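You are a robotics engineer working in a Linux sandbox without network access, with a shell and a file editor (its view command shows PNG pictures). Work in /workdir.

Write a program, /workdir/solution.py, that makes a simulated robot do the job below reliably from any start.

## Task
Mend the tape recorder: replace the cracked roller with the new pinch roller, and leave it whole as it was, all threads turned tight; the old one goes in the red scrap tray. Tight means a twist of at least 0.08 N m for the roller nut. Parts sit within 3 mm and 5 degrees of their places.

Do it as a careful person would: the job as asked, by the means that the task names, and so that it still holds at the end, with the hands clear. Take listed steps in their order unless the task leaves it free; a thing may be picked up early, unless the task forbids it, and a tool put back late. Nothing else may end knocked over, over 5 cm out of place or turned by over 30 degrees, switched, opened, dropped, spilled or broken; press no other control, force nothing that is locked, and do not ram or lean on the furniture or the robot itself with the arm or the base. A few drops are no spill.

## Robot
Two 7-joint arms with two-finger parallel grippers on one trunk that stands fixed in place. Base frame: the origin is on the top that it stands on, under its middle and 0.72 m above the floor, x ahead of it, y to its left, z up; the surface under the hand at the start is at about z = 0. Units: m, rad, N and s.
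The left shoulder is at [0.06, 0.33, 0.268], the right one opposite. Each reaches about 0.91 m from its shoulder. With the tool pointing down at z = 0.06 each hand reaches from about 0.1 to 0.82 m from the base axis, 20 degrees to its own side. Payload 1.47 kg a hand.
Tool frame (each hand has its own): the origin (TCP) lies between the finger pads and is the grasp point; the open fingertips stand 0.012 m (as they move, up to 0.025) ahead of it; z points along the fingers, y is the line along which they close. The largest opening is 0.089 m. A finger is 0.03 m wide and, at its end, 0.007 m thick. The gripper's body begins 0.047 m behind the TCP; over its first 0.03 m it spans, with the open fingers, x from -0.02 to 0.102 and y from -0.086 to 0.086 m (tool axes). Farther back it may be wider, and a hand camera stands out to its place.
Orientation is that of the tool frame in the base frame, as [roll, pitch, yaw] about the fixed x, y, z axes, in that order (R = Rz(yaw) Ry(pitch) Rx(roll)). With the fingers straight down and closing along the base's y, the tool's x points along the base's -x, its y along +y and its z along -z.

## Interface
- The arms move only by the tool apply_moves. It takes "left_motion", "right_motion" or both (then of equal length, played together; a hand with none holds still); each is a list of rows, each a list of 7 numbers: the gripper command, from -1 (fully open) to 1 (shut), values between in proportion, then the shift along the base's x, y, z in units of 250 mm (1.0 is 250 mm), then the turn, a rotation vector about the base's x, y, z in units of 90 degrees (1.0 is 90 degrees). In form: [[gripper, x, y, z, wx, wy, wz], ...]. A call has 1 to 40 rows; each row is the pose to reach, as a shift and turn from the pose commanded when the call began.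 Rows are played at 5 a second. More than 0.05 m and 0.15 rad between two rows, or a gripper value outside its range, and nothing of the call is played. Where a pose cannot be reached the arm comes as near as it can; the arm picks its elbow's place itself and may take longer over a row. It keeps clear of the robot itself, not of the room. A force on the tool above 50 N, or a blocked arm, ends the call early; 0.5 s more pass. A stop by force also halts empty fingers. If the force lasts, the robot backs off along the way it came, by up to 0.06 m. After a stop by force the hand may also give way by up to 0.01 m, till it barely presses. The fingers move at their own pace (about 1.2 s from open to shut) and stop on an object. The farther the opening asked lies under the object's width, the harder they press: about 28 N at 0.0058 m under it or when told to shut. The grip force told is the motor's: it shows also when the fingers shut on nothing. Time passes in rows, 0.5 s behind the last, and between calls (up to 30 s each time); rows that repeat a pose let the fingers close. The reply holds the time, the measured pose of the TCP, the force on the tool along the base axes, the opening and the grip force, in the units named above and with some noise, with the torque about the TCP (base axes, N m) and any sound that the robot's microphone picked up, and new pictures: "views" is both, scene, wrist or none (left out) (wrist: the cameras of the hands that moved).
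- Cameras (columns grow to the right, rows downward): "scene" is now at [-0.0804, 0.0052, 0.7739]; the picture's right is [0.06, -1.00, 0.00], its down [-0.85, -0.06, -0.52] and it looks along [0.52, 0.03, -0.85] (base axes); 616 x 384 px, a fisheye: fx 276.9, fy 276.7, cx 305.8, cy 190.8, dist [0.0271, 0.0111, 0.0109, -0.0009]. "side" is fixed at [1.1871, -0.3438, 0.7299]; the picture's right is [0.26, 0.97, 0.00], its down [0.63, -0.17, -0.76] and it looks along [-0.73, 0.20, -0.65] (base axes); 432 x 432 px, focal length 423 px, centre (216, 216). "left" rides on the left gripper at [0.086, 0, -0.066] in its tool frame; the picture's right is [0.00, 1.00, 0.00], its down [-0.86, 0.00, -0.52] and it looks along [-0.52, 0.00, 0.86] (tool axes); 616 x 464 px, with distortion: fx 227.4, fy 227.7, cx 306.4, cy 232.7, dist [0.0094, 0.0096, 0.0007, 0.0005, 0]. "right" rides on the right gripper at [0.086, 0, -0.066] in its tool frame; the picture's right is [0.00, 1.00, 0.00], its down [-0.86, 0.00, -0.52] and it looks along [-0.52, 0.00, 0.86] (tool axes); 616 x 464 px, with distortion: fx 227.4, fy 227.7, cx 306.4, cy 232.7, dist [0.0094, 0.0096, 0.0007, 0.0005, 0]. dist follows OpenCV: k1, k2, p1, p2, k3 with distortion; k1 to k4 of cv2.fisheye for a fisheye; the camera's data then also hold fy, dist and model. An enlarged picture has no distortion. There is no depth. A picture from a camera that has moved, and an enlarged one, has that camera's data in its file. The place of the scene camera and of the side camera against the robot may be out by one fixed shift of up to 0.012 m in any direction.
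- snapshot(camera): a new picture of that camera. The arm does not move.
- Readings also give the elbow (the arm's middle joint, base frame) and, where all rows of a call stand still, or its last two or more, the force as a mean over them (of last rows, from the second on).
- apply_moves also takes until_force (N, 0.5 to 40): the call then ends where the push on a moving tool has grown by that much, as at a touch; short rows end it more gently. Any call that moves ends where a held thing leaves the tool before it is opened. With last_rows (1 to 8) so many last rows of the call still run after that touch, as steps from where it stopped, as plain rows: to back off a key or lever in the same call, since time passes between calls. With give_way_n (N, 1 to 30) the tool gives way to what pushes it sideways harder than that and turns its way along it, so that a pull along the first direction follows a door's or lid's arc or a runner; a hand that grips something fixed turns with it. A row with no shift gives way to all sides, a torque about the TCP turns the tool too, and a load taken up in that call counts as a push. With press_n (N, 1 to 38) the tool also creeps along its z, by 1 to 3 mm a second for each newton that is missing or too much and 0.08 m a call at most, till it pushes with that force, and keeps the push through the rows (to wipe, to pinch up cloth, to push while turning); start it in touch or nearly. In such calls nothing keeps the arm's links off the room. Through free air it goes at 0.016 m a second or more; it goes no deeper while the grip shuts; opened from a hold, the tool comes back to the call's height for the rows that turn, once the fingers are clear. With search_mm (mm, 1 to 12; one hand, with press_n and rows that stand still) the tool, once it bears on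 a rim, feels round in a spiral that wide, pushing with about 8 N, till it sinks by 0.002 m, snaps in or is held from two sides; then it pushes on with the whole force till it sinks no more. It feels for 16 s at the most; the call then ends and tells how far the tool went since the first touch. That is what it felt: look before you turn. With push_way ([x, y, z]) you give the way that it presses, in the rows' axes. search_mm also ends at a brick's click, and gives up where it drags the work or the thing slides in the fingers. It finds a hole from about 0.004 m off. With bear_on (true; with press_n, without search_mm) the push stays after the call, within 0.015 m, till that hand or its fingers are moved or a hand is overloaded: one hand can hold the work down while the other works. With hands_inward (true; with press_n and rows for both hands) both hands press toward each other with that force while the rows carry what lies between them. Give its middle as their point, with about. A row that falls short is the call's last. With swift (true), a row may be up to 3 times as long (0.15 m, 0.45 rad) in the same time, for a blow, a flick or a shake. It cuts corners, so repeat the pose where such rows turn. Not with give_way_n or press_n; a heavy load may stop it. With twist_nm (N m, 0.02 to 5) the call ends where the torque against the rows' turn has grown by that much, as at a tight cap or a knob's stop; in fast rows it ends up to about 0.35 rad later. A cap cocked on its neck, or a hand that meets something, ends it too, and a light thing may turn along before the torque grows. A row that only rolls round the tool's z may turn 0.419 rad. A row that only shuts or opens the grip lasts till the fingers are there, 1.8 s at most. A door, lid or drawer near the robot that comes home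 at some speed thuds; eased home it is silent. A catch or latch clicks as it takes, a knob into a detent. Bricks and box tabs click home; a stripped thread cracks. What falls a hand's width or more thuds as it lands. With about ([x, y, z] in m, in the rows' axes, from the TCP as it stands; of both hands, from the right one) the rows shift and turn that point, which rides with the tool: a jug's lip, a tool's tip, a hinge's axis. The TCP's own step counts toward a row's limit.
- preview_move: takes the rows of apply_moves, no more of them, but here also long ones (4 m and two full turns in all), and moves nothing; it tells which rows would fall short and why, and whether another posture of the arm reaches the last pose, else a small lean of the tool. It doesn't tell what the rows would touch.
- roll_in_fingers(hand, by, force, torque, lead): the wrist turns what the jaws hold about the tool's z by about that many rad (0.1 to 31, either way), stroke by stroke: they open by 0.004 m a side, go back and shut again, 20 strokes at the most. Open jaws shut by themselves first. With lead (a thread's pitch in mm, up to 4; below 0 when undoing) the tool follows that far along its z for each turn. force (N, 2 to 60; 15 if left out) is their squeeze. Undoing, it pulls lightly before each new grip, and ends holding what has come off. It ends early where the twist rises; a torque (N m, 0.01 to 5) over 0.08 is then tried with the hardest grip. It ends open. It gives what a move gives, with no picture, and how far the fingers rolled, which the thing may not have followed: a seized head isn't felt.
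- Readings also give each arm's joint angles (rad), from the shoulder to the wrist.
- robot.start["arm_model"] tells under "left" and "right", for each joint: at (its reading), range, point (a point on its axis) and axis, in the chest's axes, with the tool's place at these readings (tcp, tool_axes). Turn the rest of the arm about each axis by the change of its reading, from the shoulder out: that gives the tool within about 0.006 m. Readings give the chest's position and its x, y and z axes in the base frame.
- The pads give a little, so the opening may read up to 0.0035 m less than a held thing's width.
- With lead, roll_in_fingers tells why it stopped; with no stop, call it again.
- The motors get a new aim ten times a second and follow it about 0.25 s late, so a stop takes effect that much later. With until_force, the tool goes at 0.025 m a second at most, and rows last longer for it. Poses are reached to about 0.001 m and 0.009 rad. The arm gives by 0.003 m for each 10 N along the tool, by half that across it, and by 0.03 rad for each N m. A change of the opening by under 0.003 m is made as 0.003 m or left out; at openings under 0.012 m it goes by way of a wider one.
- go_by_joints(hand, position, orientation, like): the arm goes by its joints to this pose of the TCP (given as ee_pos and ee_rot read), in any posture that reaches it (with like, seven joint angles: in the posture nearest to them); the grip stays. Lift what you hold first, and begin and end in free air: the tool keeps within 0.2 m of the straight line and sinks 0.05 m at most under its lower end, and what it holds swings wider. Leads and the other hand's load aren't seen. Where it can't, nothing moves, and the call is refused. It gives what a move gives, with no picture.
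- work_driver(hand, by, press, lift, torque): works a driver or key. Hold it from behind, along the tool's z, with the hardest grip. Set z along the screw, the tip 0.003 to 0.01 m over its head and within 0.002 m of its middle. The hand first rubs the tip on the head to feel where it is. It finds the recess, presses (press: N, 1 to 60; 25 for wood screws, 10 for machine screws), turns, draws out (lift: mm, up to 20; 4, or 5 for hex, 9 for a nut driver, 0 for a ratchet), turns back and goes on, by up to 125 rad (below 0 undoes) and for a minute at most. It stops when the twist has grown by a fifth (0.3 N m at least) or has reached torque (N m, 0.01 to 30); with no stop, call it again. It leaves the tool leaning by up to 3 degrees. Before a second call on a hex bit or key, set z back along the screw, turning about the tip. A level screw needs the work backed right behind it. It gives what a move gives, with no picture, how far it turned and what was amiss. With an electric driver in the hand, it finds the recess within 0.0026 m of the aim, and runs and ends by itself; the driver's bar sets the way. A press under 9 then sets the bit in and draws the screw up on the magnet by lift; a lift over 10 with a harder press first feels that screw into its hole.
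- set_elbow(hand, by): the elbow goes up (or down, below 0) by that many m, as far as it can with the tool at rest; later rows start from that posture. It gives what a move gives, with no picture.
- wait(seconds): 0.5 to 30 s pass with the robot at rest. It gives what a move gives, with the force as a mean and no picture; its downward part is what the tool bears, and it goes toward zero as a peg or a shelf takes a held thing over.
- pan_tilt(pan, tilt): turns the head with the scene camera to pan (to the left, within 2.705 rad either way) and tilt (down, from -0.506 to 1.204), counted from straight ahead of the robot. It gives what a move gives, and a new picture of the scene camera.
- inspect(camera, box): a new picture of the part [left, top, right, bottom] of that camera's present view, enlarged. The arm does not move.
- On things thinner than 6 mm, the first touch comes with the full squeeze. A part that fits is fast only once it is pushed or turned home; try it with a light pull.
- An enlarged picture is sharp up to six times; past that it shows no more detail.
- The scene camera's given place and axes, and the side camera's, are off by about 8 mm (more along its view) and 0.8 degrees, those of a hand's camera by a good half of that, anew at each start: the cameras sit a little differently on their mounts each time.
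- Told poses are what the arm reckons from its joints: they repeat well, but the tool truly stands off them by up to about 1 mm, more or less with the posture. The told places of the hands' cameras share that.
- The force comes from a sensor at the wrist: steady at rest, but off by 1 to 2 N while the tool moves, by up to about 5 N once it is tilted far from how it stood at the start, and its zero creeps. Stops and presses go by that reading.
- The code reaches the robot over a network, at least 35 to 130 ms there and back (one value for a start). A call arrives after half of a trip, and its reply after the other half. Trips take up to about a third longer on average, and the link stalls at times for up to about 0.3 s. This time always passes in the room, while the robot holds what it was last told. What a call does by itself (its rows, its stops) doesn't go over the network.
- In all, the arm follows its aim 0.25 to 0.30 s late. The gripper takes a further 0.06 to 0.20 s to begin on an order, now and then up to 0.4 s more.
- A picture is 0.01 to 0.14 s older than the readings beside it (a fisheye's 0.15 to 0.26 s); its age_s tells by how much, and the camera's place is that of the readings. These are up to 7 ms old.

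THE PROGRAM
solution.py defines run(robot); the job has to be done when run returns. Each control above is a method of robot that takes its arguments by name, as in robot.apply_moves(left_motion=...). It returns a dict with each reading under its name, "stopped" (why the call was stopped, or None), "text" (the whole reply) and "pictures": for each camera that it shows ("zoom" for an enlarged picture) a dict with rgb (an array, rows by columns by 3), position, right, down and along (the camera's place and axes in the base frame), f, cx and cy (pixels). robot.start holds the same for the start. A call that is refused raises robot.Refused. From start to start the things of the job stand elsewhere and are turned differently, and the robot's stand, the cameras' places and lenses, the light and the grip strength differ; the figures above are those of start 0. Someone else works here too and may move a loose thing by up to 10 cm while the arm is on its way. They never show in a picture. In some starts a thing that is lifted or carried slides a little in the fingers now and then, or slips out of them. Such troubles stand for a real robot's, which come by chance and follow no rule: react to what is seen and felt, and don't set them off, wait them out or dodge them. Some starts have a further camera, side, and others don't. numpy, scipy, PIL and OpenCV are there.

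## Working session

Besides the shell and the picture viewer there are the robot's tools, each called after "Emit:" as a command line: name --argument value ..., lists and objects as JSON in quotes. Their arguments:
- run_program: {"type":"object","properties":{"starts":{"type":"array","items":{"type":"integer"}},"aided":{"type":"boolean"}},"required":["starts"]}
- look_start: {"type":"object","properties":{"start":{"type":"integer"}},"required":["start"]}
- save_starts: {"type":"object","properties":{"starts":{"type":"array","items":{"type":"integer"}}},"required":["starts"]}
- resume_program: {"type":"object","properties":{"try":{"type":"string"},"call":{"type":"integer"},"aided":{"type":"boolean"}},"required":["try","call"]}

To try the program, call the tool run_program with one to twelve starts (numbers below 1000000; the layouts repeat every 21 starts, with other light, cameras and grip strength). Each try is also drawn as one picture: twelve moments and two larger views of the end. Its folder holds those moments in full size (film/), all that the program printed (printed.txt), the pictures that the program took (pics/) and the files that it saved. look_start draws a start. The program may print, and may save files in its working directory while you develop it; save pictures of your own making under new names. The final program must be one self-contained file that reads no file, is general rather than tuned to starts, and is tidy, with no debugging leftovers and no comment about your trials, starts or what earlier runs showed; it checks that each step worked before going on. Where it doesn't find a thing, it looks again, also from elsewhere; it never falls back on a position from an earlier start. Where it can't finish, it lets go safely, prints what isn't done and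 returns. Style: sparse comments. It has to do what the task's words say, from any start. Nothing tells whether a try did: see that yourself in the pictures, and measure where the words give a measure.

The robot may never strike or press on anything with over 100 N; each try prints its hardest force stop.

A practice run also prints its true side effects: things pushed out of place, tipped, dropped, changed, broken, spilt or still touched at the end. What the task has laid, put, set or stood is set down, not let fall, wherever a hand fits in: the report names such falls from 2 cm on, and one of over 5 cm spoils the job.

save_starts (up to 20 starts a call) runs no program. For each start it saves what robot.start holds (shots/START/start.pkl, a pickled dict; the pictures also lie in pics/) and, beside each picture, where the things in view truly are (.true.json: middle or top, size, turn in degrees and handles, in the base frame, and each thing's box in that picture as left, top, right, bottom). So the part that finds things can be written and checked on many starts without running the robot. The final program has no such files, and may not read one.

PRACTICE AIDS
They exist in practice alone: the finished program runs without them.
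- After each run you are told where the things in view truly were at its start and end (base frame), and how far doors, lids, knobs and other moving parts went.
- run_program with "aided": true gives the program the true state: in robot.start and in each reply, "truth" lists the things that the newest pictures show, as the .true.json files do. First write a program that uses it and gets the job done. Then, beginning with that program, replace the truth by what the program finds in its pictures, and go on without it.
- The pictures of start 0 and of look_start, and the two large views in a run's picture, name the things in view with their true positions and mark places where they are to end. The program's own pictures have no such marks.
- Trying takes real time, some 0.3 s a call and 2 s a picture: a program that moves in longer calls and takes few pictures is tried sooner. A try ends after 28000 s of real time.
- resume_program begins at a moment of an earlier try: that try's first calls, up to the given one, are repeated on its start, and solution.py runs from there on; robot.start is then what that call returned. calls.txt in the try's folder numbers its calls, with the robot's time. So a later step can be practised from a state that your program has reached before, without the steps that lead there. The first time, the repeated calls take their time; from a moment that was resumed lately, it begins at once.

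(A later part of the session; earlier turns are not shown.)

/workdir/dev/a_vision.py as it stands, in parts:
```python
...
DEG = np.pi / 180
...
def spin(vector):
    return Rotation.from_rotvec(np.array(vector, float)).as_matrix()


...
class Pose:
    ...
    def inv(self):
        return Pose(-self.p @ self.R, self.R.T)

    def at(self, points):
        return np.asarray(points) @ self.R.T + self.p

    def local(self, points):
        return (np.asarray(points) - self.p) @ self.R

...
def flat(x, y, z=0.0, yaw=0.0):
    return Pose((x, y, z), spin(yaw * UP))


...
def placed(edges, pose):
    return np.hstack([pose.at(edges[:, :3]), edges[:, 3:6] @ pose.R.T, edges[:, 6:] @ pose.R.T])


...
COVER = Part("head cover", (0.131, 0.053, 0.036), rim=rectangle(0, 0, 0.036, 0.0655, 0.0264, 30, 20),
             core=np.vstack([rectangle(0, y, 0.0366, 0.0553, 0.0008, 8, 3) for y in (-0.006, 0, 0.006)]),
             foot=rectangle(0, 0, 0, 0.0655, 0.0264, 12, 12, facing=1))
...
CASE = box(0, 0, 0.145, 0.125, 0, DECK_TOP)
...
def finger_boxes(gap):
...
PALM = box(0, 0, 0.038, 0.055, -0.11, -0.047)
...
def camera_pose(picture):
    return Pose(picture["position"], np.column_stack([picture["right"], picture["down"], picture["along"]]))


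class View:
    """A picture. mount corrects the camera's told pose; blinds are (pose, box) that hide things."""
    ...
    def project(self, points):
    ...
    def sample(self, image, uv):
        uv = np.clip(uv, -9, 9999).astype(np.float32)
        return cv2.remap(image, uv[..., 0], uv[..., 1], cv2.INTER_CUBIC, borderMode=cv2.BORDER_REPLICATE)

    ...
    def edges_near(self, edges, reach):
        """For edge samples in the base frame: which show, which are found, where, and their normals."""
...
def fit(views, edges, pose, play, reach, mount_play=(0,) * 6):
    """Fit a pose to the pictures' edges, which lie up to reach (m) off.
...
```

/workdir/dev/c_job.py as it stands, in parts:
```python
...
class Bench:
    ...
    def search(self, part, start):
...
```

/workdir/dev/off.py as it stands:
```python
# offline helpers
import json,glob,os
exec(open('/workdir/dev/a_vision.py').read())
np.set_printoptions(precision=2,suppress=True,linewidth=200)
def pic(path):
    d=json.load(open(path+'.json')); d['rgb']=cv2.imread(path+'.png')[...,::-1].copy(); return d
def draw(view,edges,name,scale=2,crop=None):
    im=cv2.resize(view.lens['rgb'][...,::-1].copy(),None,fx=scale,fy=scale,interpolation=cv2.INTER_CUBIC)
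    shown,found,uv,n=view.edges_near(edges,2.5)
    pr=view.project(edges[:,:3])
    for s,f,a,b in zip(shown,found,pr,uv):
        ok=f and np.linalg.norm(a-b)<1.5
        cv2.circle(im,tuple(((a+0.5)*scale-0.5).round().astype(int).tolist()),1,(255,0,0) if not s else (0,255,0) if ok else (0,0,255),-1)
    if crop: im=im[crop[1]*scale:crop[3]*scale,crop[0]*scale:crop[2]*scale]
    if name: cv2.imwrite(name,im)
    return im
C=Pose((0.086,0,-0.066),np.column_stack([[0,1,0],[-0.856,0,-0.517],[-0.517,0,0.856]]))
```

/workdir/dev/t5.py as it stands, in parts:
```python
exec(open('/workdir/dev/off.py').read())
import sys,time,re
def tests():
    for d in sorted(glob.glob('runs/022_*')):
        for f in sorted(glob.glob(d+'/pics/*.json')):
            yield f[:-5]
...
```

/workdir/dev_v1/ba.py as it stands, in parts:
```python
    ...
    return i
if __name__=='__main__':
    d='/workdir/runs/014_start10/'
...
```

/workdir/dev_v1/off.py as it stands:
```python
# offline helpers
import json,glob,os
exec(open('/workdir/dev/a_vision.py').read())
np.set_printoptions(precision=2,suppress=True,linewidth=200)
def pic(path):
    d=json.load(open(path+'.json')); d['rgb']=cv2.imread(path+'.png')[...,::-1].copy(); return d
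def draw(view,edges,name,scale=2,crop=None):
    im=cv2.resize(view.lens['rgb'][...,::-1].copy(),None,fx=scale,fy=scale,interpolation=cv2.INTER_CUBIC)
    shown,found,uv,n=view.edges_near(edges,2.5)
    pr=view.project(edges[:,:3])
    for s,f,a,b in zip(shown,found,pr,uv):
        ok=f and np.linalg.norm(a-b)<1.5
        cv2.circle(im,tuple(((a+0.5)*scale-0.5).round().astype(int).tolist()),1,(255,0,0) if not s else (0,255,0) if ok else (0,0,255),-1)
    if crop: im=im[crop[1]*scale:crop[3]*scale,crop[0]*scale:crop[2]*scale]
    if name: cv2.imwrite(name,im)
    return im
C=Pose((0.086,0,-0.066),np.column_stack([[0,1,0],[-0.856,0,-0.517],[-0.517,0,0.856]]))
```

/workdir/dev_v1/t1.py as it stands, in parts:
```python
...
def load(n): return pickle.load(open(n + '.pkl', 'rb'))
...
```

```bash
cd /workdir && sed -n 161,196p runs/027_start201/printed.txt | cut -c1-260; sed -n '105,150p' runs/027_start211/printed.txt | grep -v sweep | cut -c1-240
```

```text
setback: the cracked roller slipped out of the fingers
   #137 t=388.3 appl 3  p=[244.  -40.2 170.6] F=[0.5, 0.2, 0.1] Mz=-0.01 gap=0.0469 j7=0.035 el=0.52 
   #138 t=389.3 appl 2  p=[244.  -40.2 170.6] F=[0.6, 0.5, 0.2] Mz=-0.01 gap=0.0469 j7=0.035 el=0.52 
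  #139 confirm scrap tray guess [244.  -40.5   9.9] -> [245.3 -40.8  10.1] tilt 0.0 yaw -179.8 ['1.00', 100, 100, 100, '1.00', 100, 100, 100, 0.43]  ['T[245.4 -39.   19.1] 0']
  #140 confirm cracked roller guess [244.7 -40.7 142.9] -> None ['1.00', 16, 15, 16, '1.00', 25, 6, 16]  ['T[164.4 -54.5  14.1] 180']
   #141 t=390.6 appl 2  p=[244.9 -41.5 210.1] F=[0.4, 0.5, 0.2] Mz=-0.01 gap=0.0469 j7=-0.01 el=0.53 
    sweep [(0.84, [0.165, -0.054, 0.008]), (0.25, [0.464, -0.101, 0.008]), (0.24, [0.314, -0.114, 0.008])]
    sweep [(0.44, [0.121, -0.09, 0.085]), (0.36, [-0.028, -0.046, 0.085])]
    sweep [(0.36, [0.002, -0.054, 0.102]), (0.33, [0.089, -0.106, 0.102])]
  #143 confirm cracked roller guess [165.  -54.1   8.1] -> [164.5 -54.1   8.3] tilt 0.2 yaw -130.1 ['1.00', 98, 100, 99, '1.00', 98, 100, 99, 0.38]  ['T[164.4 -54.5  14.1] 180']
  plan cracked roller p=[162.9 -54.3  37.6] yaw_r=5 wrist=88 tilt=7 crowd=7.01 extra=None cpu=1.0
   #144 t=395.9 appl 13  p=[163.2 -53.8 162.4] F=[0.6, 0.3, 0.2] Mz=-0.01 gap=0.0409 j7=-1.363 el=0.51 
   #145 t=397.1 appl 4  p=[162.8 -55.  103.1] F=[-0.3, 0.6, 1.6] Mz=-0.03 gap=0.0409 j7=-1.311 el=0.50 ['stops so far: 1, the hardest at 50 N', 'stopped in row 4 (right hand): the force on the tool passed its limit at 50 N (the readings are from after the stop
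setback: the hand did not get to its place
   #146 t=398.6 appl 3  p=[162.6 -54.8 102.8] F=[0.7, 0.0, 0.2] Mz=-0.01 gap=0.0469 j7=-1.311 el=0.50 ['stops so far: 1, the hardest at 50 N']
   #147 t=399.8 appl 3  p=[162.8 -55.  163. ] F=[0.7, 0.1, 0.1] Mz=0.0 gap=0.0469 j7=-1.363 el=0.51 ['stops so far: 1, the hardest at 50 N']
  #148 confirm scrap tray guess [245.3 -40.8  10.1] -> [245.1 -39.9  10.5] tilt 0.0 yaw -179.7 ['0.64', 100, 100, 100, '0.64', 100, 100, 100, 0.49]  ['T[245.4 -39.   19.1] 0']
  #149 confirm cracked roller guess [164.5 -54.1   8.3] -> [164.5 -54.4   8.5] tilt 0.2 yaw -130.1 ['1.00', 98, 100, 97, '1.00', 98, 100, 97, 0.38]  ['T[164.4 -54.5  14.1] 180']
  plan cracked roller p=[163.  -54.5  37.8] yaw_r=5 wrist=78 tilt=7 crowd=6.99 extra=None cpu=1.0
   #150 t=402.4 appl 4  p=[163.8 -54.2  73.7] F=[-1.6, 1.8, 1.0] Mz=-0.09 gap=0.0409 j7=-1.285 el=0.49 ['stops so far: 1, the hardest at 50 N']
  #151 confirm cracked roller guess [164.5 -54.4   8.5] -> [164.6 -54.2   8.4] tilt 0.1 yaw -130.1 ['1.00', 100, 95, 90, '1.00', 100, 95, 90, 0.38]  ['T[164.4 -54.5  14.1] 180']
   #152 t=403.6 appl 2  p=[163.8 -54.2  73.7] F=[-1.4, 1.5, 0.9] Mz=-0.09 gap=0.0409 j7=-1.285 el=0.49 ['stops so far: 1, the hardest at 50 N']
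   #153 t=405.2 appl 10 {'until_force': 5} p=[163.8 -54.   60.7] F=[-1.4, 2.1, -1.0] Mz=-0.08 gap=0.0409 j7=-1.265 el=0.49 ['stops so far: 1, the hardest at 50 N']
setback: the fingers met something on their way round the cracked roller
   #154 t=406.6 appl 3  p=[163.9 -54.4  61.9] F=[-0.7, 3.7, -1.1] Mz=-0.09 gap=0.0465 j7=-1.276 el=0.49 ['stops so far: 1, the hardest at 50 N']
   #155 t=408.0 appl 4  p=[162.6 -54.3 164.5] F=[0.7, 0.3, 0.0] Mz=-0.02 gap=0.0469 j7=-1.37 el=0.51 ['stops so far: 1, the hardest at 50 N']
  #156 confirm scrap tray guess [245.1 -39.9  10.5] -> [245.1 -40.1  10.7] tilt 0.0 yaw -179.7 ['0.65', 100, 100, 100, '0.65', 100, 100, 100, 0.49]  ['T[245.4 -39.   19.1] 0']
  #157 confirm cracked roller guess [164.6 -54.2   8.4] -> [164.5 -54.6   8.6] tilt 0.2 yaw -130.1 ['1.00', 98, 100, 96, '1.00', 98, 100, 96, 0.39]  ['T[164.4 -54.5  14.1] 180']
  plan cracked roller p=[162.9 -54.7  38. ] yaw_r=5 wrist=78 tilt=7 crowd=6.97 extra=None cpu=1.0
   #158 t=411.4 appl 4  p=[163.  -58.5 101.4] F=[-8.8, -9.2, 43.9] Mz=-0.25 gap=0.0458 j7=-1.279 el=0.49 ['stops so far: 1, the hardest at 50 N']
  #159 confirm cracked roller guess [164.5 -54.6   8.6] -> [164.2 -54.4   8.4] tilt 0.2 yaw -130.1 ['1.00', 100, 100, 98, '1.00', 100, 100, 98, 0.38]  ['T[164.4 -54.5  14.1] 180']
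   #160 t=412.4 appl 2  p=[164.1 -59.2  98.6] F=[0.8, 2.8, 0.3] Mz=-0.04 gap=0.0486 j7=-1.272 el=0.49 ['stops so far: 2, the hardest at 56 N', 'stopped in row 2 (right hand): the force on the tool passed its limit at 56 N (the readings are from after the stop)
setback: the hand did not get to its place
   #161 t=417.0 appl 20  p=[ -7.6 204.7 371.9] F=[0.4, -0.1, 0.3] Mz=0.0 gap=0.0409 j7=-0.419 el=0.55 ['stops so far: 2, the hardest at 56 N']
   #162 t=419.0 appl 7  p=[-80.2 318.2 402.2] F=[0.6, 0.4, 0.4] Mz=-0.02 gap=0.0409 j7=-0.04 el=0.55 ['stops so far: 2, the hardest at 56 N']
NOT DONE: put the cracked roller in the scrap tray
DROP cracked roller row 4 of 8 [([0.159, -0.055, 0.021], 33, -131.0)]
   #91 t=323.3 appl 8  p=[243.4 -41.  169.6] F=[0.0, 0.4, 0.5] Mz=-0.01 gap=0.0 j7=-0.056 el=0.48 
   #92 t=324.6 appl 3  p=[243.4 -41.  169.6] F=[0.1, 0.4, 0.5] Mz=-0.01 gap=0.0 j7=-0.056 el=0.48 
   #93 t=326.6 appl 3  p=[243.4 -41.  169.6] F=[0.1, 0.4, 0.4] Mz=-0.01 gap=0.0412 j7=-0.056 el=0.48 
setback: the cracked roller slipped out of the fingers
   #94 t=328.0 appl 3  p=[243.4 -41.  169.6] F=[-0.1, 0.4, 0.5] Mz=-0.01 gap=0.0473 j7=-0.056 el=0.48 
   #95 t=329.0 appl 2  p=[243.4 -41.  169.6] F=[-0.1, 0.5, 0.4] Mz=-0.01 gap=0.0473 j7=-0.056 el=0.48 
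  #96 confirm scrap tray guess [243.3 -41.1  10.7] -> [243.4 -40.7  10.6] tilt 0.0 yaw -179.9 ['1.00', 98, 98, 98, '1.00', 98, 98, 98, 0.38]  ['T[245.1 -40.8  19.1] 0']
  #97 confirm cracked roller guess [243.1 -41.  141.8] -> None ['1.00', 16, 15, 15, '1.00', 6, 9, 7]  ['T[159.1 -55.2  21.1] 33']
   #98 t=330.6 appl 3  p=[243.  -41.4 210.4] F=[0.0, 0.5, 0.5] Mz=-0.01 gap=0.0473 j7=0.003 el=0.48 
  #100 confirm cracked roller guess [163.1 -56.2   8.1] -> [157.1 -53.3  16. ] tilt 33.1 yaw -170.8 ['1.00', 96, 100, 97, '1.00', 95, 100, 96, 0.32]  ['T[159.1 -55.2  21.1] 33']
  plan cracked roller p=[171.3 -58.   44.2] yaw_r=176 wrist=17 tilt=9 crowd=2.41 extra=None cpu=0.9
   #101 t=334.6 appl 7  p=[171.1 -57.9 163. ] F=[-0.5, 0.3, 0.6] Mz=0.0 gap=0.0412 j7=0.204 el=0.52 
   #102 t=336.1 appl 4  p=[171.4 -57.6  80.3] F=[-0.5, 0.1, 0.7] Mz=0.0 gap=0.0412 j7=0.147 el=0.55 
   #103 t=338.1 appl 7  p=[156.9 -52.6 180.1] F=[-0.2, 0.3, 0.5] Mz=-0.01 gap=0.0412 j7=0.171 el=0.54 
  #104 confirm cracked roller guess [157.1 -53.3  16. ] -> None ['0.20', 83, 0, 83, '0.23', 100, 0, 100]  ['T[159.1 -55.2  21.1] 33']
   #105 t=339.7 appl 4  p=[157.4 -53.7 210.3] F=[-0.2, 0.3, 0.5] Mz=-0.01 gap=0.0412 j7=0.019 el=0.53 
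  #107 confirm cracked roller guess [107. -87.  85.] -> None ['1.00', 36, 0, 15, '1.00', 18, 7, 11]  ['T[159.1 -55.2  21.1] 33']
  #108 confirm cracked roller guess [104.5 -82.2 102. ] -> None ['1.00', 33, 12, 19, '1.00', 18, 14, 17]  ['T[159.1 -55.2  21.1] 33']
  #109 confirm cracked roller guess [100.3 -39.4 102. ] -> None ['1.00', 0, 31, 14, '1.00', 8, 14, 10]  ['T[159.1 -55.2  21.1] 33']
   #110 t=342.5 appl 5  p=[240.3  -0.  210.2] F=[-0.2, 0.4, 0.5] Mz=-0.01 gap=0.0412 j7=-0.072 el=0.50 
  #112 confirm cracked roller guess [162.7 -58.9   8.1] -> [157.  -53.5  15.6] tilt 33.1 yaw -166.7 ['1.00', 93, 100, 96, '1.00', 95, 100, 97, 0.33]  ['T[159.1 -55.2  21.1] 33']
   #113 t=345.5 appl 8  p=[171.5 -58.6 163.1] F=[-0.4, 0.1, 0.7] Mz=0.0 gap=0.0412 j7=0.185 el=0.52 
   #114 t=346.9 appl 4  p=[171.4 -58.4  79.6] F=[-0.3, 0.0, 0.6] Mz=0.0 gap=0.0407 j7=0.126 el=0.55 
   #115 t=349.4 appl 9 {'until_force': 5} p=[171.  -58.1  44.2] F=[-0.3, -0.1, 0.5] Mz=0.0 gap=0.0412 j7=0.065 el=0.56 
   #116 t=351.2 appl 3  p=[171.  -58.   44.1] F=[-0.2, 0.0, 0.9] Mz=0.0 gap=0.0275 j7=0.073 el=0.56 
   #117 t=354.1 appl 11  p=[171.  -58.   79.7] F=[-0.6, 0.2, 0.5] Mz=0.0 gap=0.0273 j7=0.131 el=0.55 
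   #118 t=356.3 appl 8  p=[243.5 -40.5 170.9] F=[-0.1, 0.4, 0.4] Mz=-0.01 gap=0.0273 j7=0.126 el=0.48 
  #119 confirm scrap tray guess [243.4 -40.7  10.6] -> [243.8 -41.   10.3] tilt 0.0 yaw -180.0 ['0.90', 100, 100, 100, '0.90', 100, 100, 100, 0.39]  ['T[245.1 -40.8  19.1] 0']
  plan cracked roller p=[243.7 -44.3  46.2] yaw_r=-86 wrist=123 tilt=28 crowd=0.56 extra=0.0 cpu=0.1
   #120 t=361.2 appl 20  p=[243.3 -44.5 164.7] F=[-1.3, -0.1, 0.2] Mz=0.09 gap=0.0273 j7=1.456 el=0.43 
   #121 t=362.0 appl 1  p=[243.4 -44.5 164.7] F=[-1.4, -0.1, 0.2] Mz=0.09 gap=0.0273 j7=1.456 el=0.43 
   #122 t=364.2 appl 4  p=[243.7 -44.2  89.2] F=[-1.2, 0.0, 0.4] Mz=0.08 gap=0.0273 j7=2.48 el=0.17 ["left SHORT: row 3 (row 3: the arm would meet the robot's body; short by 0.012 m and 0.0 rad)"]
   #123 t=365.4 appl 3  p=[243.5 -44.7  89.2] F=[-1.3, -0.1, 0.2] Mz=0.08 gap=0.0273 j7=2.478 el=0.17 
setback: the hand did not get to its place
DROP cracked roller row 0 of 3 [([0.238, -0.042, 0.018], 0, -48.0)]
   #125 t=368.9 appl 3  p=[243.8 -44.3 164.4] F=[-1.2, 0.0, 0.3] Mz=0.08 gap=0.0 j7=2.555 el=0.23 
```

```bash
cd /workdir && grep -h "confirm head cover" runs/023_start20/printed.txt runs/022_start3/printed.txt runs/022_start18/printed.txt | cut -c1-200; ls runs/023_start20/pics | grep png | head -20 | tr '\n' ' '; grep -i -A12 preview runs/00*/printed.txt | head -40 | cut -c1-300
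```

```text
  #20 confirm head cover guess [  0. -58.  83.] -> [  0.1 -57.3  82.5] tilt 1.4 yaw -0.1 ['1.00', 92, 86, 90, '1.00', 92, 86, 90]  ['T[ -0.1 -59.2 101. ] 0']
  #23 confirm head cover guess [  0.1 -57.3  82.5] -> [ -0.2 -57.7  83.7] tilt 0.6 yaw -0.0 ['1.00', 75, 48, 66, '1.00', 83, 50, 71]  ['T[ -0.1 -59.2 101. ] 0']
  #30 confirm head cover guess [244.9  74.6  38.3] -> [245.   74.7  37.7] tilt 0.5 yaw 0.0 ['0.91', 98, 57, 80, '0.91', 98, 57, 80, '0.91', 98, 57, 80, '0.91', 98, 57, 80] grip [-0.1  0.8 39.1] [-0.1 
  #35 confirm head cover guess [245.   76.    8.3] -> None ['1.00', 100, 27, 73, '1.00', 100, 27, 73]  ['T[245.5  74.6  26. ] 0']
  #38 confirm head cover guess [244.   78.3   8. ] -> [245.6  74.8   6.8] tilt 0.8 yaw 0.0 ['1.00', 100, 92, 97, '1.00', 100, 89, 95]  ['T[245.5  74.6  26. ] 0']
  #148 confirm head cover guess [245.6  74.8   6.8] -> [245.2  74.2   6.6] tilt 0.8 yaw -0.0 ['1.00', 100, 90, 96, '1.00', 100, 90, 96]  ['T[245.2  74.3  25.9] 0']
  #151 confirm head cover guess [245.2  74.2   6.6] -> None ['1.00', 100, 19, 70, '1.00', 100, 19, 70]  ['T[245.2  74.3  25.9] 0']
  #154 confirm head cover guess [244.8  77.9   7.9] -> [245.1  74.4   6.8] tilt 0.7 yaw 0.0 ['1.00', 100, 89, 96, '1.00', 87, 69, 77]  ['T[245.2  74.3  25.9] 0']
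  #162 confirm head cover guess [  0.1 -58.1 123.7] -> [  0.3 -57.2 124.6] tilt 0.1 yaw -0.0 ['0.91', 96, 53, 79, '0.91', 97, 53, 79, '0.91', 96, 53, 79, '0.91', 96, 53, 79] grip [-0.2  0.7 37.7] [-0.
  #179 confirm head cover guess [ -1.2 -58.3  83.2] -> [  0.1 -56.9  82.9] tilt 1.6 yaw 0.5 ['1.00', 84, 46, 71, '1.00', 84, 46, 71]  ['T[ -0.1 -59.5 101.1] 0']
  #20 confirm head cover guess [ -0. -58.  83.] -> [ -0.6 -57.9  83.4] tilt 1.1 yaw 0.3 ['1.00', 91, 81, 87, '1.00', 91, 81, 87]  ['T[  0.1 -58.3 101. ] 0']
  #23 confirm head cover guess [ -0.6 -57.9  83.4] -> [  0.5 -57.6  83.3] tilt 1.1 yaw -0.2 ['1.00', 76, 54, 69, '1.00', 76, 54, 69]  ['T[  0.1 -58.3 101. ] 0']
  #30 confirm head cover guess [244.3  74.5  38.1] -> [244.3  74.5  37.5] tilt 0.4 yaw 0.0 ['0.79', 100, 71, 87, '0.76', 98, 78, 91] grip [ 0.2  0.6 39.5] [-0.4  0.3  0. ] ['T[244.   73.5  56. ] 0']
  #35 confirm head cover guess [244.9  75.6   7.6] -> [244.3  75.5   8.1] tilt 0.2 yaw -0.1 ['1.00', 100, 39, 77, '1.00', 100, 39, 77]  ['T[243.8  74.4  26. ] 0']
  #139 confirm head cover guess [244.3  75.5   8.1] -> [243.8  75.    8.3] tilt 0.9 yaw -0.3 ['1.00', 100, 92, 97, '1.00', 100, 90, 96]  ['T[243.7  74.6  26.3] 0']
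  #142 confirm head cover guess [243.8  75.    8.3] -> [244.5  75.7   8.1] tilt 0.4 yaw -0.1 ['1.00', 100, 54, 83, '1.00', 100, 54, 83]  ['T[243.7  74.6  26.3] 0']
  #149 confirm head cover guess [  0.3 -58.1 123.1] -> [  0.3 -58.  122.9] tilt 1.0 yaw -0.1 ['0.72', 84, 51, 64, '0.78', 88, 56, 76] grip [ 0.2  0.4 38.7] [-0.2  1.1  0. ] ['T[ -0.  -58.1 141.3] 0']
  #165 confirm head cover guess [ -0.7 -58.1  82.9] -> [  0.4 -57.   83. ] tilt 1.7 yaw 0.4 ['1.00', 82, 68, 78, '1.00', 82, 68, 78]  ['T[ -0.4 -58.4 100.6] 0']
  #20 confirm head cover guess [  0. -58.  83.] -> [ -0.1 -58.3  83.2] tilt 0.8 yaw 0.3 ['1.00', 96, 87, 90, '1.00', 96, 87, 90]  ['T[  0.3 -57.7 101. ] 0']
  #23 confirm head cover guess [ -0.1 -58.3  83.2] -> [  0.5 -58.   83.3] tilt 0.4 yaw 0.1 ['1.00', 90, 81, 87, '1.00', 87, 77, 84]  ['T[  0.3 -57.7 101. ] 0']
  #31 confirm head cover guess [244.8  75.7  38.8] -> [245.5  76.3  39.9] tilt 0.4 yaw 179.6 ['0.96', 61, 48, 53, '0.91', 70, 46, 63] grip [ 1.2 -1.3 37.6] [ 0.6 -0.   0. ] ['T[245.   74.4  53. ] 0']
  #36 confirm head cover guess [245.   75.   38.9] -> [250.1  76.2  37.4] tilt 4.4 yaw -179.9 ['0.92', 67, 78, 68, '0.91', 75, 34, 61] grip [ 6.3 -2.5 39.1] [ 5.  -0.2  0. ] ['T[244.3  73.7  52. ] 1']
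  #38 confirm head cover guess [244.7  74.3  38.3] -> [243.5  70.9  36.4] tilt 5.2 yaw 179.9 ['0.91', 86, 81, 80, '0.91', 86, 81, 80] grip [ 5.   0.7 41.4] [ 0. -2.  0.] ['T[238.5  72.8  53. ] 5']
  #43 confirm head cover guess [244.8  74.8  11.9] -> [241.7  75.1   9.1] tilt 1.7 yaw 180.0 ['1.00', 99, 78, 90, '1.00', 99, 78, 90]  ['T[240.2  75.5  26. ] 0']
  #49 confirm head cover guess [241.7  75.1   9.1] -> [239.4  75.5   7.4] tilt 0.5 yaw -179.9 ['1.00', 100, 87, 95, '1.00', 100, 87, 95]  ['T[240.2  75.5  26. ] 0']
  #152 confirm head cover guess [239.4  75.5   7.4] -> [239.2  75.2   7.4] tilt 0.7 yaw -179.9 ['1.00', 100, 84, 94, '1.00', 100, 86, 94]  ['T[240.3  75.1  26. ] 0']
  #155 confirm head cover guess [239.2  75.2   7.4] -> [239.3  74.7   8.4] tilt 0.2 yaw 179.9 ['1.00', 100, 78, 92, '1.00', 100, 78, 92]  ['T[240.3  75.1  26. ] 0']
  #163 confirm head cover guess [  0.4 -57.6 123.5] -> [  0.2 -58.  123.4] tilt 0.3 yaw 0.0 ['0.91', 95, 81, 90, '0.91', 95, 81, 90] grip [ 0.3 -0.8 39. ] [ 0.4  0.4 -0. ] ['T[ -0.4 -57.  141. ] 0']
  #178 confirm head cover guess [ -0.3 -58.3  83.4] -> [  0.3 -57.9  82.8] tilt 0.5 yaw 0.1 ['1.00', 96, 83, 91, '1.00', 96, 83, 91]  ['T[  0.3 -57.3 100.8] 0']
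000_left.png 000_right.png 000_scene.png 000_side.png 007_scene.png 010_left.png 012_left.png 015_left.png 017_left.png 020_left.png 023_left.png 024_left.png 026_left.png 030_left.png 039_left.png 045_left.png 048_left.png 049_left.png 051_left.png 052_zoom.png 
```

```bash
cd /workdir && python3 - <<'E'
import cv2,numpy as np
ims=[cv2.resize(cv2.imread(f'runs/023_start20/pics/{n}_left.png')[90:330,190:430],None,fx=3,fy=3,interpolation=cv2.INTER_CUBIC) for n in ('030','039','045','048')]
cv2.imwrite('/tmp/v/a.png',np.vstack([np.hstack(ims[:2]),np.hstack(ims[2:])]))
E
```

```text
(no output)
```

View /tmp/v/a.png

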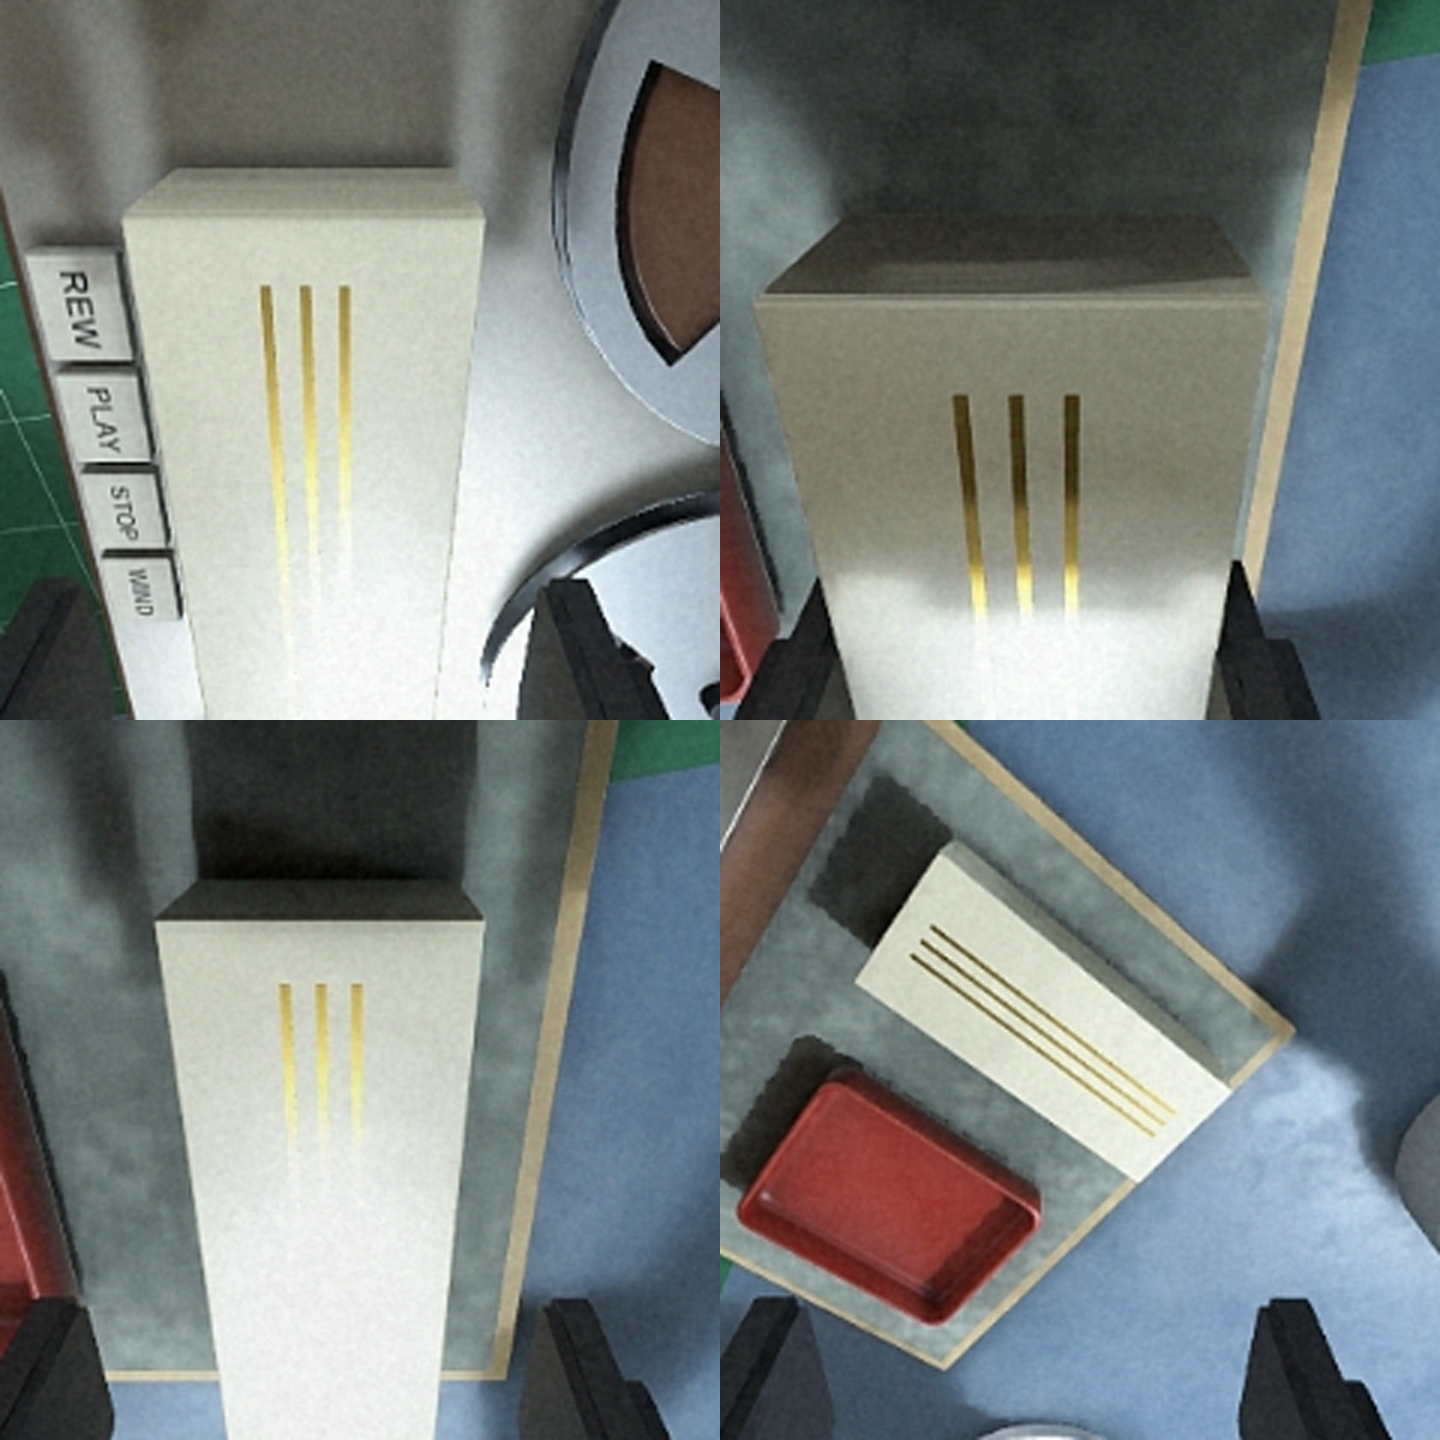

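```bash
cd /workdir && head -30 runs/023_start20/calls.txt | cut -c1-150; cat > dev/mkset.py <<'E'
# rebuild the confirm calls of logged runs
exec(open('/workdir/dev/off.py').read())
import re,pickle,sys
def vec(s): return np.array([float(x) for x in s.replace('-',' -').split()])
items=[]
for d in sorted(glob.glob('runs/02[2347]_*')):
    pics=[f[:-5] for f in sorted(glob.glob(d+'/pics/*.json'),key=lambda f:int(os.path.basename(f).split('_')[0])) if not os.path.basename(f).startswith('000') and 'scene' not in f and 'true' not in f]
    k=0; gap=0.0888; rec=None; mount=Pose(); sweeps=0; yaw=0; ok=True; out=[]
    for l in open(d+'/printed.txt'):
        m=re.search(r'gap=(\S+)',l)
        if m: gap=float(m[1])
        if l.startswith('  survey'):
            m=re.search(r'\[(.*?)\] (\S+) mount \[(.*?)\] \[(.*?)\]',l); rec=flat(*vec(m[1])/1000,float(m[2])*DEG); mount=Pose(vec(m[3])/1000,spin(vec(m[4])*DEG/10))
        if ' track ' in l: k+=1; sweeps=0; continue
        if l.startswith('    sweep') and rec is not None:
            if sweeps==0 and l.count('(')==3: k+=1
            continue
        m=re.search(r"#(\d+) confirm (.*?) guess \[(.*?)\] -> (None|\[(.*?)\] tilt (\S+) yaw (\S+))",l)
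        if not m: continue
        if k>=len(pics): ok=False; break
        f=pics[k]; k+=1
        if (m[2] in('head cover','scrap tray'))==('zoom' in f): ok=False; break
        t=re.search(r"T\[(.*?)\] (\d+)",l)
        out.append(dict(run=d[5:],n=int(m[1]),part=m[2],f=f,gap=gap,rec=rec,mount=mount,guess=vec(m[3])/1000,res=m[5] and vec(m[5])/1000,yaw=m[7] and float(m[7])*DEG,held='grip' in l,truth=t and vec(t[1])/1000,ttilt=t and int(t[2])))
    print(d,ok,k,len(pics),end=' | ')
    if ok: items+=out
pickle.dump([{a:(b if not isinstance(b,Pose) else (b.p,b.R)) for a,b in i.items()} for i in items],open('/tmp/set.pkl','wb')); print(len(items))
E
python3 dev/mkset.py
```

```text
1 4.6 s apply_moves
2 6.5 s apply_moves
3 11.1 s apply_moves
4 12.9 s apply_moves
5 14.0 s pan_tilt
6 19.3 s apply_moves
7 19.4 s snapshot
8 23.4 s apply_moves
9 23.5 s snapshot
10 27.9 s apply_moves
11 28.0 s snapshot
12 32.6 s apply_moves
13 32.7 s snapshot
14 36.9 s apply_moves
15 37.0 s snapshot
16 43.3 s apply_moves
17 43.4 s snapshot
18 43.9 s snapshot
19 46.4 s apply_moves
20 46.5 s snapshot
21 48.6 s apply_moves
22 49.6 s apply_moves
23 49.7 s snapshot
24 50.9 s apply_moves
25 53.5 s apply_moves
26 55.3 s apply_moves
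27 58.1 s apply_moves
28 60.6 s apply_moves
29 62.0 s apply_moves
30 62.1 s snapshot
runs/022_start0 True 49 49 | runs/022_start12 True 49 49 | runs/022_start13 True 49 49 | runs/022_start18 True 53 53 | runs/022_start3 True 49 49 | runs/022_start5 True 49 49 | runs/022_start8 True 49 49 | runs/022_start9 True 52 52 | runs/023_start10 True 51 51 | runs/023_start14 True 49 49 | runs/023_start15 True 49 49 | runs/023_start16 True 49 49 | runs/023_start17 True 49 49 | runs/023_start19 True 51 51 | runs/023_start2 True 49 49 | runs/023_start20 True 56 56 | runs/023_start21 True 49 49 | runs/023_start4 True 49 49 | runs/023_start6 True 49 49 | runs/023_start7 True 49 49 | runs/024_start100 True 49 49 | runs/024_start101 True 49 49 | runs/024_start102 True 57 57 | runs/024_start103 True 49 49 | runs/024_start104 True 49 49 | runs/024_start105 True 49 49 | runs/024_start106 True 49 49 | runs/024_start107 True 49 49 | runs/024_start108 True 49 49 | runs/024_start109 True 52 52 | runs/024_start110 True 55 55 | runs/024_start111 True 49 49 | runs/027_start200 False 25 914 | runs/027_start201 False 19 53 | runs/027_start202 False 15 109 | runs/027_start203 False 37 80 | runs/027_start204 False 20 74 | runs/027_start205 False 38 63 | runs/027_start206 False 20 38 | runs/027_start207 False 23 191 | runs/027_start208 False 21 129 | runs/027_start209 True 48 48 | runs/027_start210 False 19 80 | runs/027_start211 False 18 102 | 1245
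```

```bash
cd /workdir && sed -i "s/and 'scene' not in f and 'true' not in f/and 'scene' not in f and 'true' not in f and '_side' not in f/; s/        if ' track ' in l:/        if l.startswith('DROP'): k+=1\n        if ' track ' in l:/" dev/mkset.py && python3 dev/mkset.py | tr '|' '\n' | tail -13; cat > dev/t6.py <<'E'
exec(open('/workdir/dev/off.py').read())
import pickle,sys
S=pickle.load(open('/tmp/set.pkl','rb'))
def mkview(i,gain=1):
    p=pic(i['f']); p['rgb']=np.clip(p['rgb']*float(gain),0,255).astype(np.uint8); tool=camera_pose(p)@C.inv(); rec=Pose(*i['rec'])
    return View(p,Pose(*i['mount']),[(tool,b) for b in [PALM,*finger_boxes(i['gap'])]]+[(rec,CASE)]),rec,tool
def raw(view,edges):
    shown,found,uv,_=view.edges_near(edges,2.5); e=view.project(edges[:,:3]); found&=np.linalg.norm(uv-e,axis=1)<1.5
    glare=shown&~found&(view.sample(view.rgb,e[None])[0].min(1)>=220)
    return shown.mean(),found.sum()/max(1,shown.sum()),glare.sum()/max(1,shown.sum())
if __name__=='__main__':
  rows=[]
  for i in S:
    if i['part']!='head cover' or i['res'] is None or i['truth'] is None: continue
    view,rec,tool=mkview(i); part=COVER
    pose=fit([view],part.edges,rec@flat(*i['res'],i['yaw']),(0.005,0.005,0.006,0.1,0.1,0.05),0.002)
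    err=np.linalg.norm(rec.local(pose.at((0,0,0.018)))-i['truth'])*1000
    rows.append((err,i['ttilt'],i['held'],*[x for e in (part.rim,part.core,part.edges) for x in raw(view,placed(e,pose))],i['run'],i['n']))
  pickle.dump(rows,open('/tmp/rows.pkl','wb'))
  for r in rows:
    good=r[0]<3.5 and r[1]<90
    if not good or r[4]/(1-r[5])<0.8 or r[7]/(1.0001-r[8])<0.7 or r[7]<0.35: print('ok ' if good else 'BAD',f'{r[0]:5.1f}',r[1],int(r[2]),np.array(r[3:12]).round(2),r[12:])
  print(len(rows))
E
python3 dev/t6.py
```

```text
 runs/027_start200 True 914 914 
 runs/027_start201 True 53 53 
 runs/027_start202 True 109 109 
 runs/027_start203 True 80 80 
 runs/027_start204 True 74 74 
 runs/027_start205 True 63 63 
 runs/027_start206 True 38 38 
 runs/027_start207 True 191 191 
 runs/027_start208 True 129 129 
 runs/027_start209 True 48 48 
 runs/027_start210 True 80 80 
 runs/027_start211 True 102 102 
 2569
ok    0.7 0 0 [1.   0.79 0.01 1.   0.82 0.   0.83 0.81 0.01] ('022_start0', 164)
BAD   5.2 0 1 [0.9  0.71 0.   1.   0.47 0.   0.79 0.64 0.  ] ('022_start18', 31)
BAD   9.1 1 1 [0.9  0.87 0.   1.   0.3  0.   0.79 0.58 0.  ] ('022_start18', 36)
BAD   8.2 5 1 [0.91 0.77 0.   1.   0.45 0.   0.79 0.6  0.  ] ('022_start18', 38)
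ok    1.2 0 0 [1.   0.83 0.   1.   0.62 0.   0.83 0.76 0.  ] ('023_start14', 20)
ok    0.9 0 0 [1.   0.79 0.01 1.   0.77 0.03 0.83 0.79 0.02] ('023_start15', 21)
ok    0.8 0 1 [1.   0.87 0.   1.   0.45 0.29 0.83 0.7  0.11] ('023_start19', 30)
ok    2.0 0 1 [1.   0.7  0.01 1.   0.38 0.48 0.83 0.58 0.19] ('023_start19', 154)
ok    1.7 0 1 [0.92 0.92 0.   1.   0.62 0.   0.79 0.81 0.  ] ('023_start21', 31)
ok    1.5 0 0 [1.   1.   0.   1.   0.35 0.56 0.83 0.76 0.21] ('024_start104', 141)
ok    0.9 0 1 [1.   0.95 0.   1.   0.68 0.   0.83 0.8  0.  ] ('024_start107', 30)
ok    1.3 0 1 [1.   0.98 0.   1.   0.7  0.   0.83 0.84 0.  ] ('024_start108', 30)
BAD 268.8 55 0 [1.   0.51 0.   1.   0.12 0.   0.78 0.36 0.  ] ('027_start200', 52)
BAD  34.4 0 0 [1.   0.87 0.   1.   0.55 0.   0.83 0.74 0.  ] ('027_start201', 39)
BAD  38.9 38 0 [1.   0.51 0.2  1.   0.7  0.14 0.83 0.57 0.16] ('027_start202', 40)
BAD  27.3 37 0 [0.95 0.52 0.   1.   0.64 0.   0.8  0.59 0.  ] ('027_start202', 239)
BAD  74.9 37 0 [0.81 0.74 0.   0.76 0.36 0.   0.72 0.54 0.  ] ('027_start202', 255)
BAD  44.8 37 0 [1.   0.64 0.   1.   0.44 0.   0.83 0.54 0.  ] ('027_start202', 262)
BAD  21.3 0 0 [0.86 0.83 0.   1.   0.26 0.11 0.77 0.6  0.05] ('027_start203', 36)
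BAD  20.8 0 0 [1.   0.7  0.07 1.   0.38 0.03 0.83 0.6  0.05] ('027_start203', 38)
BAD  21.5 0 0 [1.   0.69 0.04 1.   0.44 0.06 0.83 0.6  0.04] ('027_start203', 40)
BAD  25.0 0 0 [0.79 0.59 0.09 0.64 0.57 0.   0.62 0.59 0.07] ('027_start203', 49)
BAD  19.8 0 0 [1.   0.8  0.   1.   0.38 0.11 0.83 0.64 0.04] ('027_start203', 51)
BAD  16.1 0 0 [1.   0.75 0.09 1.   0.55 0.12 0.83 0.69 0.1 ] ('027_start203', 53)
BAD  15.9 0 0 [1.   0.71 0.09 1.   0.58 0.09 0.83 0.68 0.08] ('027_start203', 55)
BAD   4.8 12 0 [1.   0.5  0.   1.   0.52 0.   0.89 0.53 0.  ] ('027_start203', 78)
ok    2.1 12 0 [1.   0.59 0.   1.   0.55 0.   0.83 0.6  0.  ] ('027_start203', 84)
BAD   4.0 12 0 [1.   0.29 0.06 1.   0.3  0.   0.83 0.34 0.03] ('027_start203', 86)
ok    1.0 3 0 [0.88 0.8  0.   1.   0.52 0.   0.78 0.69 0.  ] ('027_start204', 42)
BAD  30.9 35 0 [1.   0.61 0.   1.   0.65 0.   0.83 0.6  0.  ] ('027_start204', 62)
BAD  42.4 34 0 [0.96 0.3  0.   1.   0.71 0.   0.81 0.48 0.  ] ('027_start204', 203)
BAD 415.4 11 0 [1.   0.59 0.   1.   0.56 0.   0.83 0.54 0.  ] ('027_start206', 46)
BAD   1.3 180 0 [1.   0.93 0.   1.   0.39 0.   0.83 0.74 0.  ] ('027_start207', 50)
BAD 300.1 180 0 [1.   0.77 0.   1.   0.35 0.   0.83 0.63 0.  ] ('027_start207', 235)
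BAD 210.6 180 0 [0.96 0.78 0.   1.   0.32 0.   0.86 0.56 0.  ] ('027_start207', 241)
BAD 213.3 180 0 [0.9  0.72 0.   0.95 0.29 0.   0.83 0.53 0.  ] ('027_start207', 258)
BAD 342.2 180 0 [0.81 0.69 0.   0.83 0.44 0.   0.64 0.59 0.  ] ('027_start207', 270)
BAD 279.8 180 0 [0.99 0.69 0.   1.   0.35 0.   0.77 0.55 0.  ] ('027_start207', 292)
BAD   6.6 180 0 [0.75 0.91 0.   0.97 0.44 0.   0.65 0.69 0.  ] ('027_start207', 314)
BAD   3.0 180 0 [1.   0.98 0.   1.   0.38 0.   0.83 0.76 0.  ] ('027_start207', 321)
BAD   1.6 180 0 [1.   1.   0.   1.   0.36 0.   0.83 0.76 0.  ] ('027_start207', 333)
BAD   4.8 180 0 [0.94 0.89 0.   1.   0.3  0.   0.86 0.7  0.  ] ('027_start207', 351)
BAD   6.6 180 0 [0.99 0.71 0.   1.   0.24 0.   0.83 0.55 0.  ] ('027_start207', 357)
BAD   7.8 180 0 [0.83 0.96 0.   0.95 0.29 0.   0.79 0.59 0.  ] ('027_start207', 367)
BAD   5.5 180 0 [1.   0.83 0.   1.   0.33 0.   0.83 0.65 0.  ] ('027_start207', 373)
BAD  10.1 180 0 [0.86 0.88 0.   1.   0.36 0.   0.82 0.66 0.  ] ('027_start207', 383)
BAD  11.4 180 0 [0.94 0.88 0.   1.   0.35 0.   0.86 0.67 0.  ] ('027_start207', 386)
BAD   9.1 180 0 [0.85 0.98 0.   1.   0.39 0.   0.82 0.65 0.  ] ('027_start207', 397)
BAD 193.3 54 0 [0.93 0.77 0.   1.   0.45 0.   0.86 0.64 0.  ] ('027_start208', 60)
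BAD   1.2 175 0 [1.   0.96 0.   1.   0.27 0.   0.83 0.71 0.  ] ('027_start208', 205)
BAD   1.8 175 0 [1.   0.97 0.   1.   0.3  0.   0.83 0.72 0.  ] ('027_start208', 213)
BAD   1.5 175 0 [1.   1.   0.   1.   0.32 0.   0.83 0.75 0.  ] ('027_start208', 219)
BAD   9.3 175 0 [0.8  0.56 0.   1.   0.33 0.   0.68 0.46 0.  ] ('027_start208', 225)
BAD 212.6 175 0 [1.   0.82 0.   1.   0.36 0.   0.83 0.64 0.  ] ('027_start208', 231)
BAD 379.6 175 0 [1.   0.68 0.   1.   0.42 0.   0.83 0.58 0.  ] ('027_start208', 238)
BAD 626.8 175 0 [1.   0.55 0.   1.   0.68 0.   0.83 0.56 0.  ] ('027_start208', 244)
BAD   4.7 175 0 [1.   0.94 0.   1.   0.33 0.   0.89 0.71 0.  ] ('027_start208', 255)
BAD   5.1 175 0 [1.   0.95 0.   1.   0.32 0.   0.89 0.71 0.  ] ('027_start208', 258)
BAD 218.4 175 0 [1.   0.74 0.   1.   0.52 0.   0.83 0.63 0.  ] ('027_start208', 266)
BAD 382.6 175 0 [1.   0.65 0.   1.   0.48 0.   0.83 0.57 0.  ] ('027_start208', 273)
BAD 627.3 175 0 [0.99 0.57 0.   1.   0.64 0.   0.83 0.56 0.  ] ('027_start208', 281)
BAD   5.1 175 0 [1.   0.95 0.   1.   0.33 0.   0.89 0.72 0.  ] ('027_start208', 292)
BAD   2.2 175 0 [1.   0.99 0.   1.   0.2  0.   0.78 0.67 0.  ] ('027_start208', 297)
BAD   1.4 175 0 [1.   1.   0.   1.   0.3  0.   0.83 0.74 0.  ] ('027_start208', 304)
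BAD 215.2 175 0 [1.   0.78 0.   1.   0.32 0.   0.83 0.58 0.  ] ('027_start208', 310)
BAD 380.7 175 0 [1.   0.65 0.   1.   0.45 0.   0.83 0.57 0.  ] ('027_start208', 317)
BAD 633.0 175 0 [1.   0.6  0.   1.   0.71 0.   0.83 0.6  0.  ] ('027_start208', 324)
BAD  15.7 0 0 [1.   0.51 0.44 1.   0.09 0.91 0.83 0.38 0.58] ('027_start209', 20)
BAD  14.6 0 0 [1.   0.24 0.73 1.   0.05 0.95 0.83 0.2  0.77] ('027_start209', 23)
BAD 121.8 0 0 [0.77 0.96 0.   1.   0.33 0.   0.72 0.63 0.  ] ('027_start209', 29)
BAD 120.9 0 0 [1.   0.46 0.3  1.   0.41 0.12 0.83 0.43 0.21] ('027_start209', 31)
BAD  42.9 0 0 [0.88 0.52 0.39 1.   0.29 0.53 0.83 0.43 0.44] ('027_start209', 36)
BAD  26.1 0 0 [0.87 0.68 0.3  1.   0.   0.97 0.77 0.4  0.57] ('027_start209', 42)
BAD  31.9 0 0 [1.   0.51 0.34 1.   0.27 0.55 0.83 0.4  0.42] ('027_start209', 44)
BAD  31.1 0 0 [1.   0.45 0.4  1.   0.17 0.8  0.83 0.33 0.55] ('027_start209', 46)
BAD  19.3 0 0 [1.   0.44 0.53 1.   0.03 0.97 0.83 0.3  0.67] ('027_start209', 54)
BAD  24.9 0 0 [1.   0.29 0.69 1.   0.17 0.79 0.83 0.26 0.7 ] ('027_start209', 56)
BAD  28.0 0 0 [1.   0.58 0.37 1.   0.09 0.91 0.83 0.4  0.56] ('027_start209', 58)
BAD  22.1 0 0 [0.88 0.43 0.38 0.92 0.18 0.79 0.7  0.33 0.54] ('027_start209', 67)
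BAD  24.7 0 0 [1.   0.32 0.63 1.   0.18 0.76 0.83 0.29 0.66] ('027_start209', 69)
BAD  28.3 0 0 [1.   0.62 0.36 1.   0.03 0.94 0.83 0.4  0.57] ('027_start209', 71)
BAD   4.6 0 0 [0.98 0.52 0.47 1.   0.36 0.64 0.79 0.44 0.55] ('027_start209', 88)
BAD 101.3 0 0 [0.99 0.77 0.   1.   0.3  0.   0.83 0.56 0.02] ('027_start209', 94)
BAD 106.6 0 0 [1.   0.48 0.31 1.   0.41 0.2  0.83 0.42 0.25] ('027_start209', 96)
BAD  50.8 0 0 [0.83 0.63 0.31 1.   0.42 0.36 0.75 0.5  0.35] ('027_start209', 102)
BAD  38.4 0 0 [1.   0.59 0.39 1.   0.09 0.86 0.83 0.37 0.57] ('027_start209', 104)
BAD  29.9 0 0 [0.95 0.56 0.43 1.   0.03 0.97 0.81 0.32 0.62] ('027_start209', 110)
BAD  32.2 0 0 [1.   0.54 0.44 1.   0.   0.98 0.83 0.32 0.62] ('027_start209', 112)
BAD  32.4 0 0 [1.   0.68 0.   1.   0.82 0.   0.83 0.74 0.  ] ('027_start210', 38)
BAD  12.3 0 1 [0.88 0.42 0.16 1.   0.44 0.18 0.78 0.42 0.16] ('027_start210', 215)
BAD  12.9 14 1 [0.86 0.56 0.01 1.   0.47 0.26 0.71 0.52 0.12] ('027_start210', 218)
BAD   8.9 13 1 [0.86 0.27 0.2  1.   0.52 0.   0.71 0.38 0.11] ('027_start210', 222)
BAD  12.2 19 1 [0.86 0.38 0.   1.   0.48 0.   0.71 0.43 0.  ] ('027_start210', 226)
ok    0.7 0 1 [1.   0.96 0.   1.   0.68 0.   0.83 0.86 0.  ] ('027_start211', 49)
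ok    0.8 0 0 [1.   1.   0.   1.   0.62 0.   0.83 0.86 0.  ] ('027_start211', 54)
BAD 134.8 40 0 [0.83 0.53 0.   1.   0.44 0.   0.75 0.47 0.  ] ('027_start211', 278)
BAD 125.8 40 0 [1.   0.61 0.   1.   0.56 0.   0.83 0.56 0.  ] ('027_start211', 284)
BAD 393.4 40 0 [1.   0.59 0.   1.   0.53 0.   0.83 0.54 0.  ] ('027_start211', 290)
BAD 413.8 40 0 [0.93 0.77 0.   1.   0.38 0.   0.8  0.58 0.  ] ('027_start211', 298)
BAD 419.0 40 0 [0.94 0.72 0.   1.   0.61 0.   0.8  0.65 0.  ] ('027_start211', 303)
BAD 421.3 40 0 [0.92 0.79 0.   1.   0.56 0.   0.79 0.66 0.  ] ('027_start211', 308)
BAD 421.1 40 0 [0.92 0.78 0.   1.   0.53 0.   0.79 0.64 0.  ] ('027_start211', 313)
420
```

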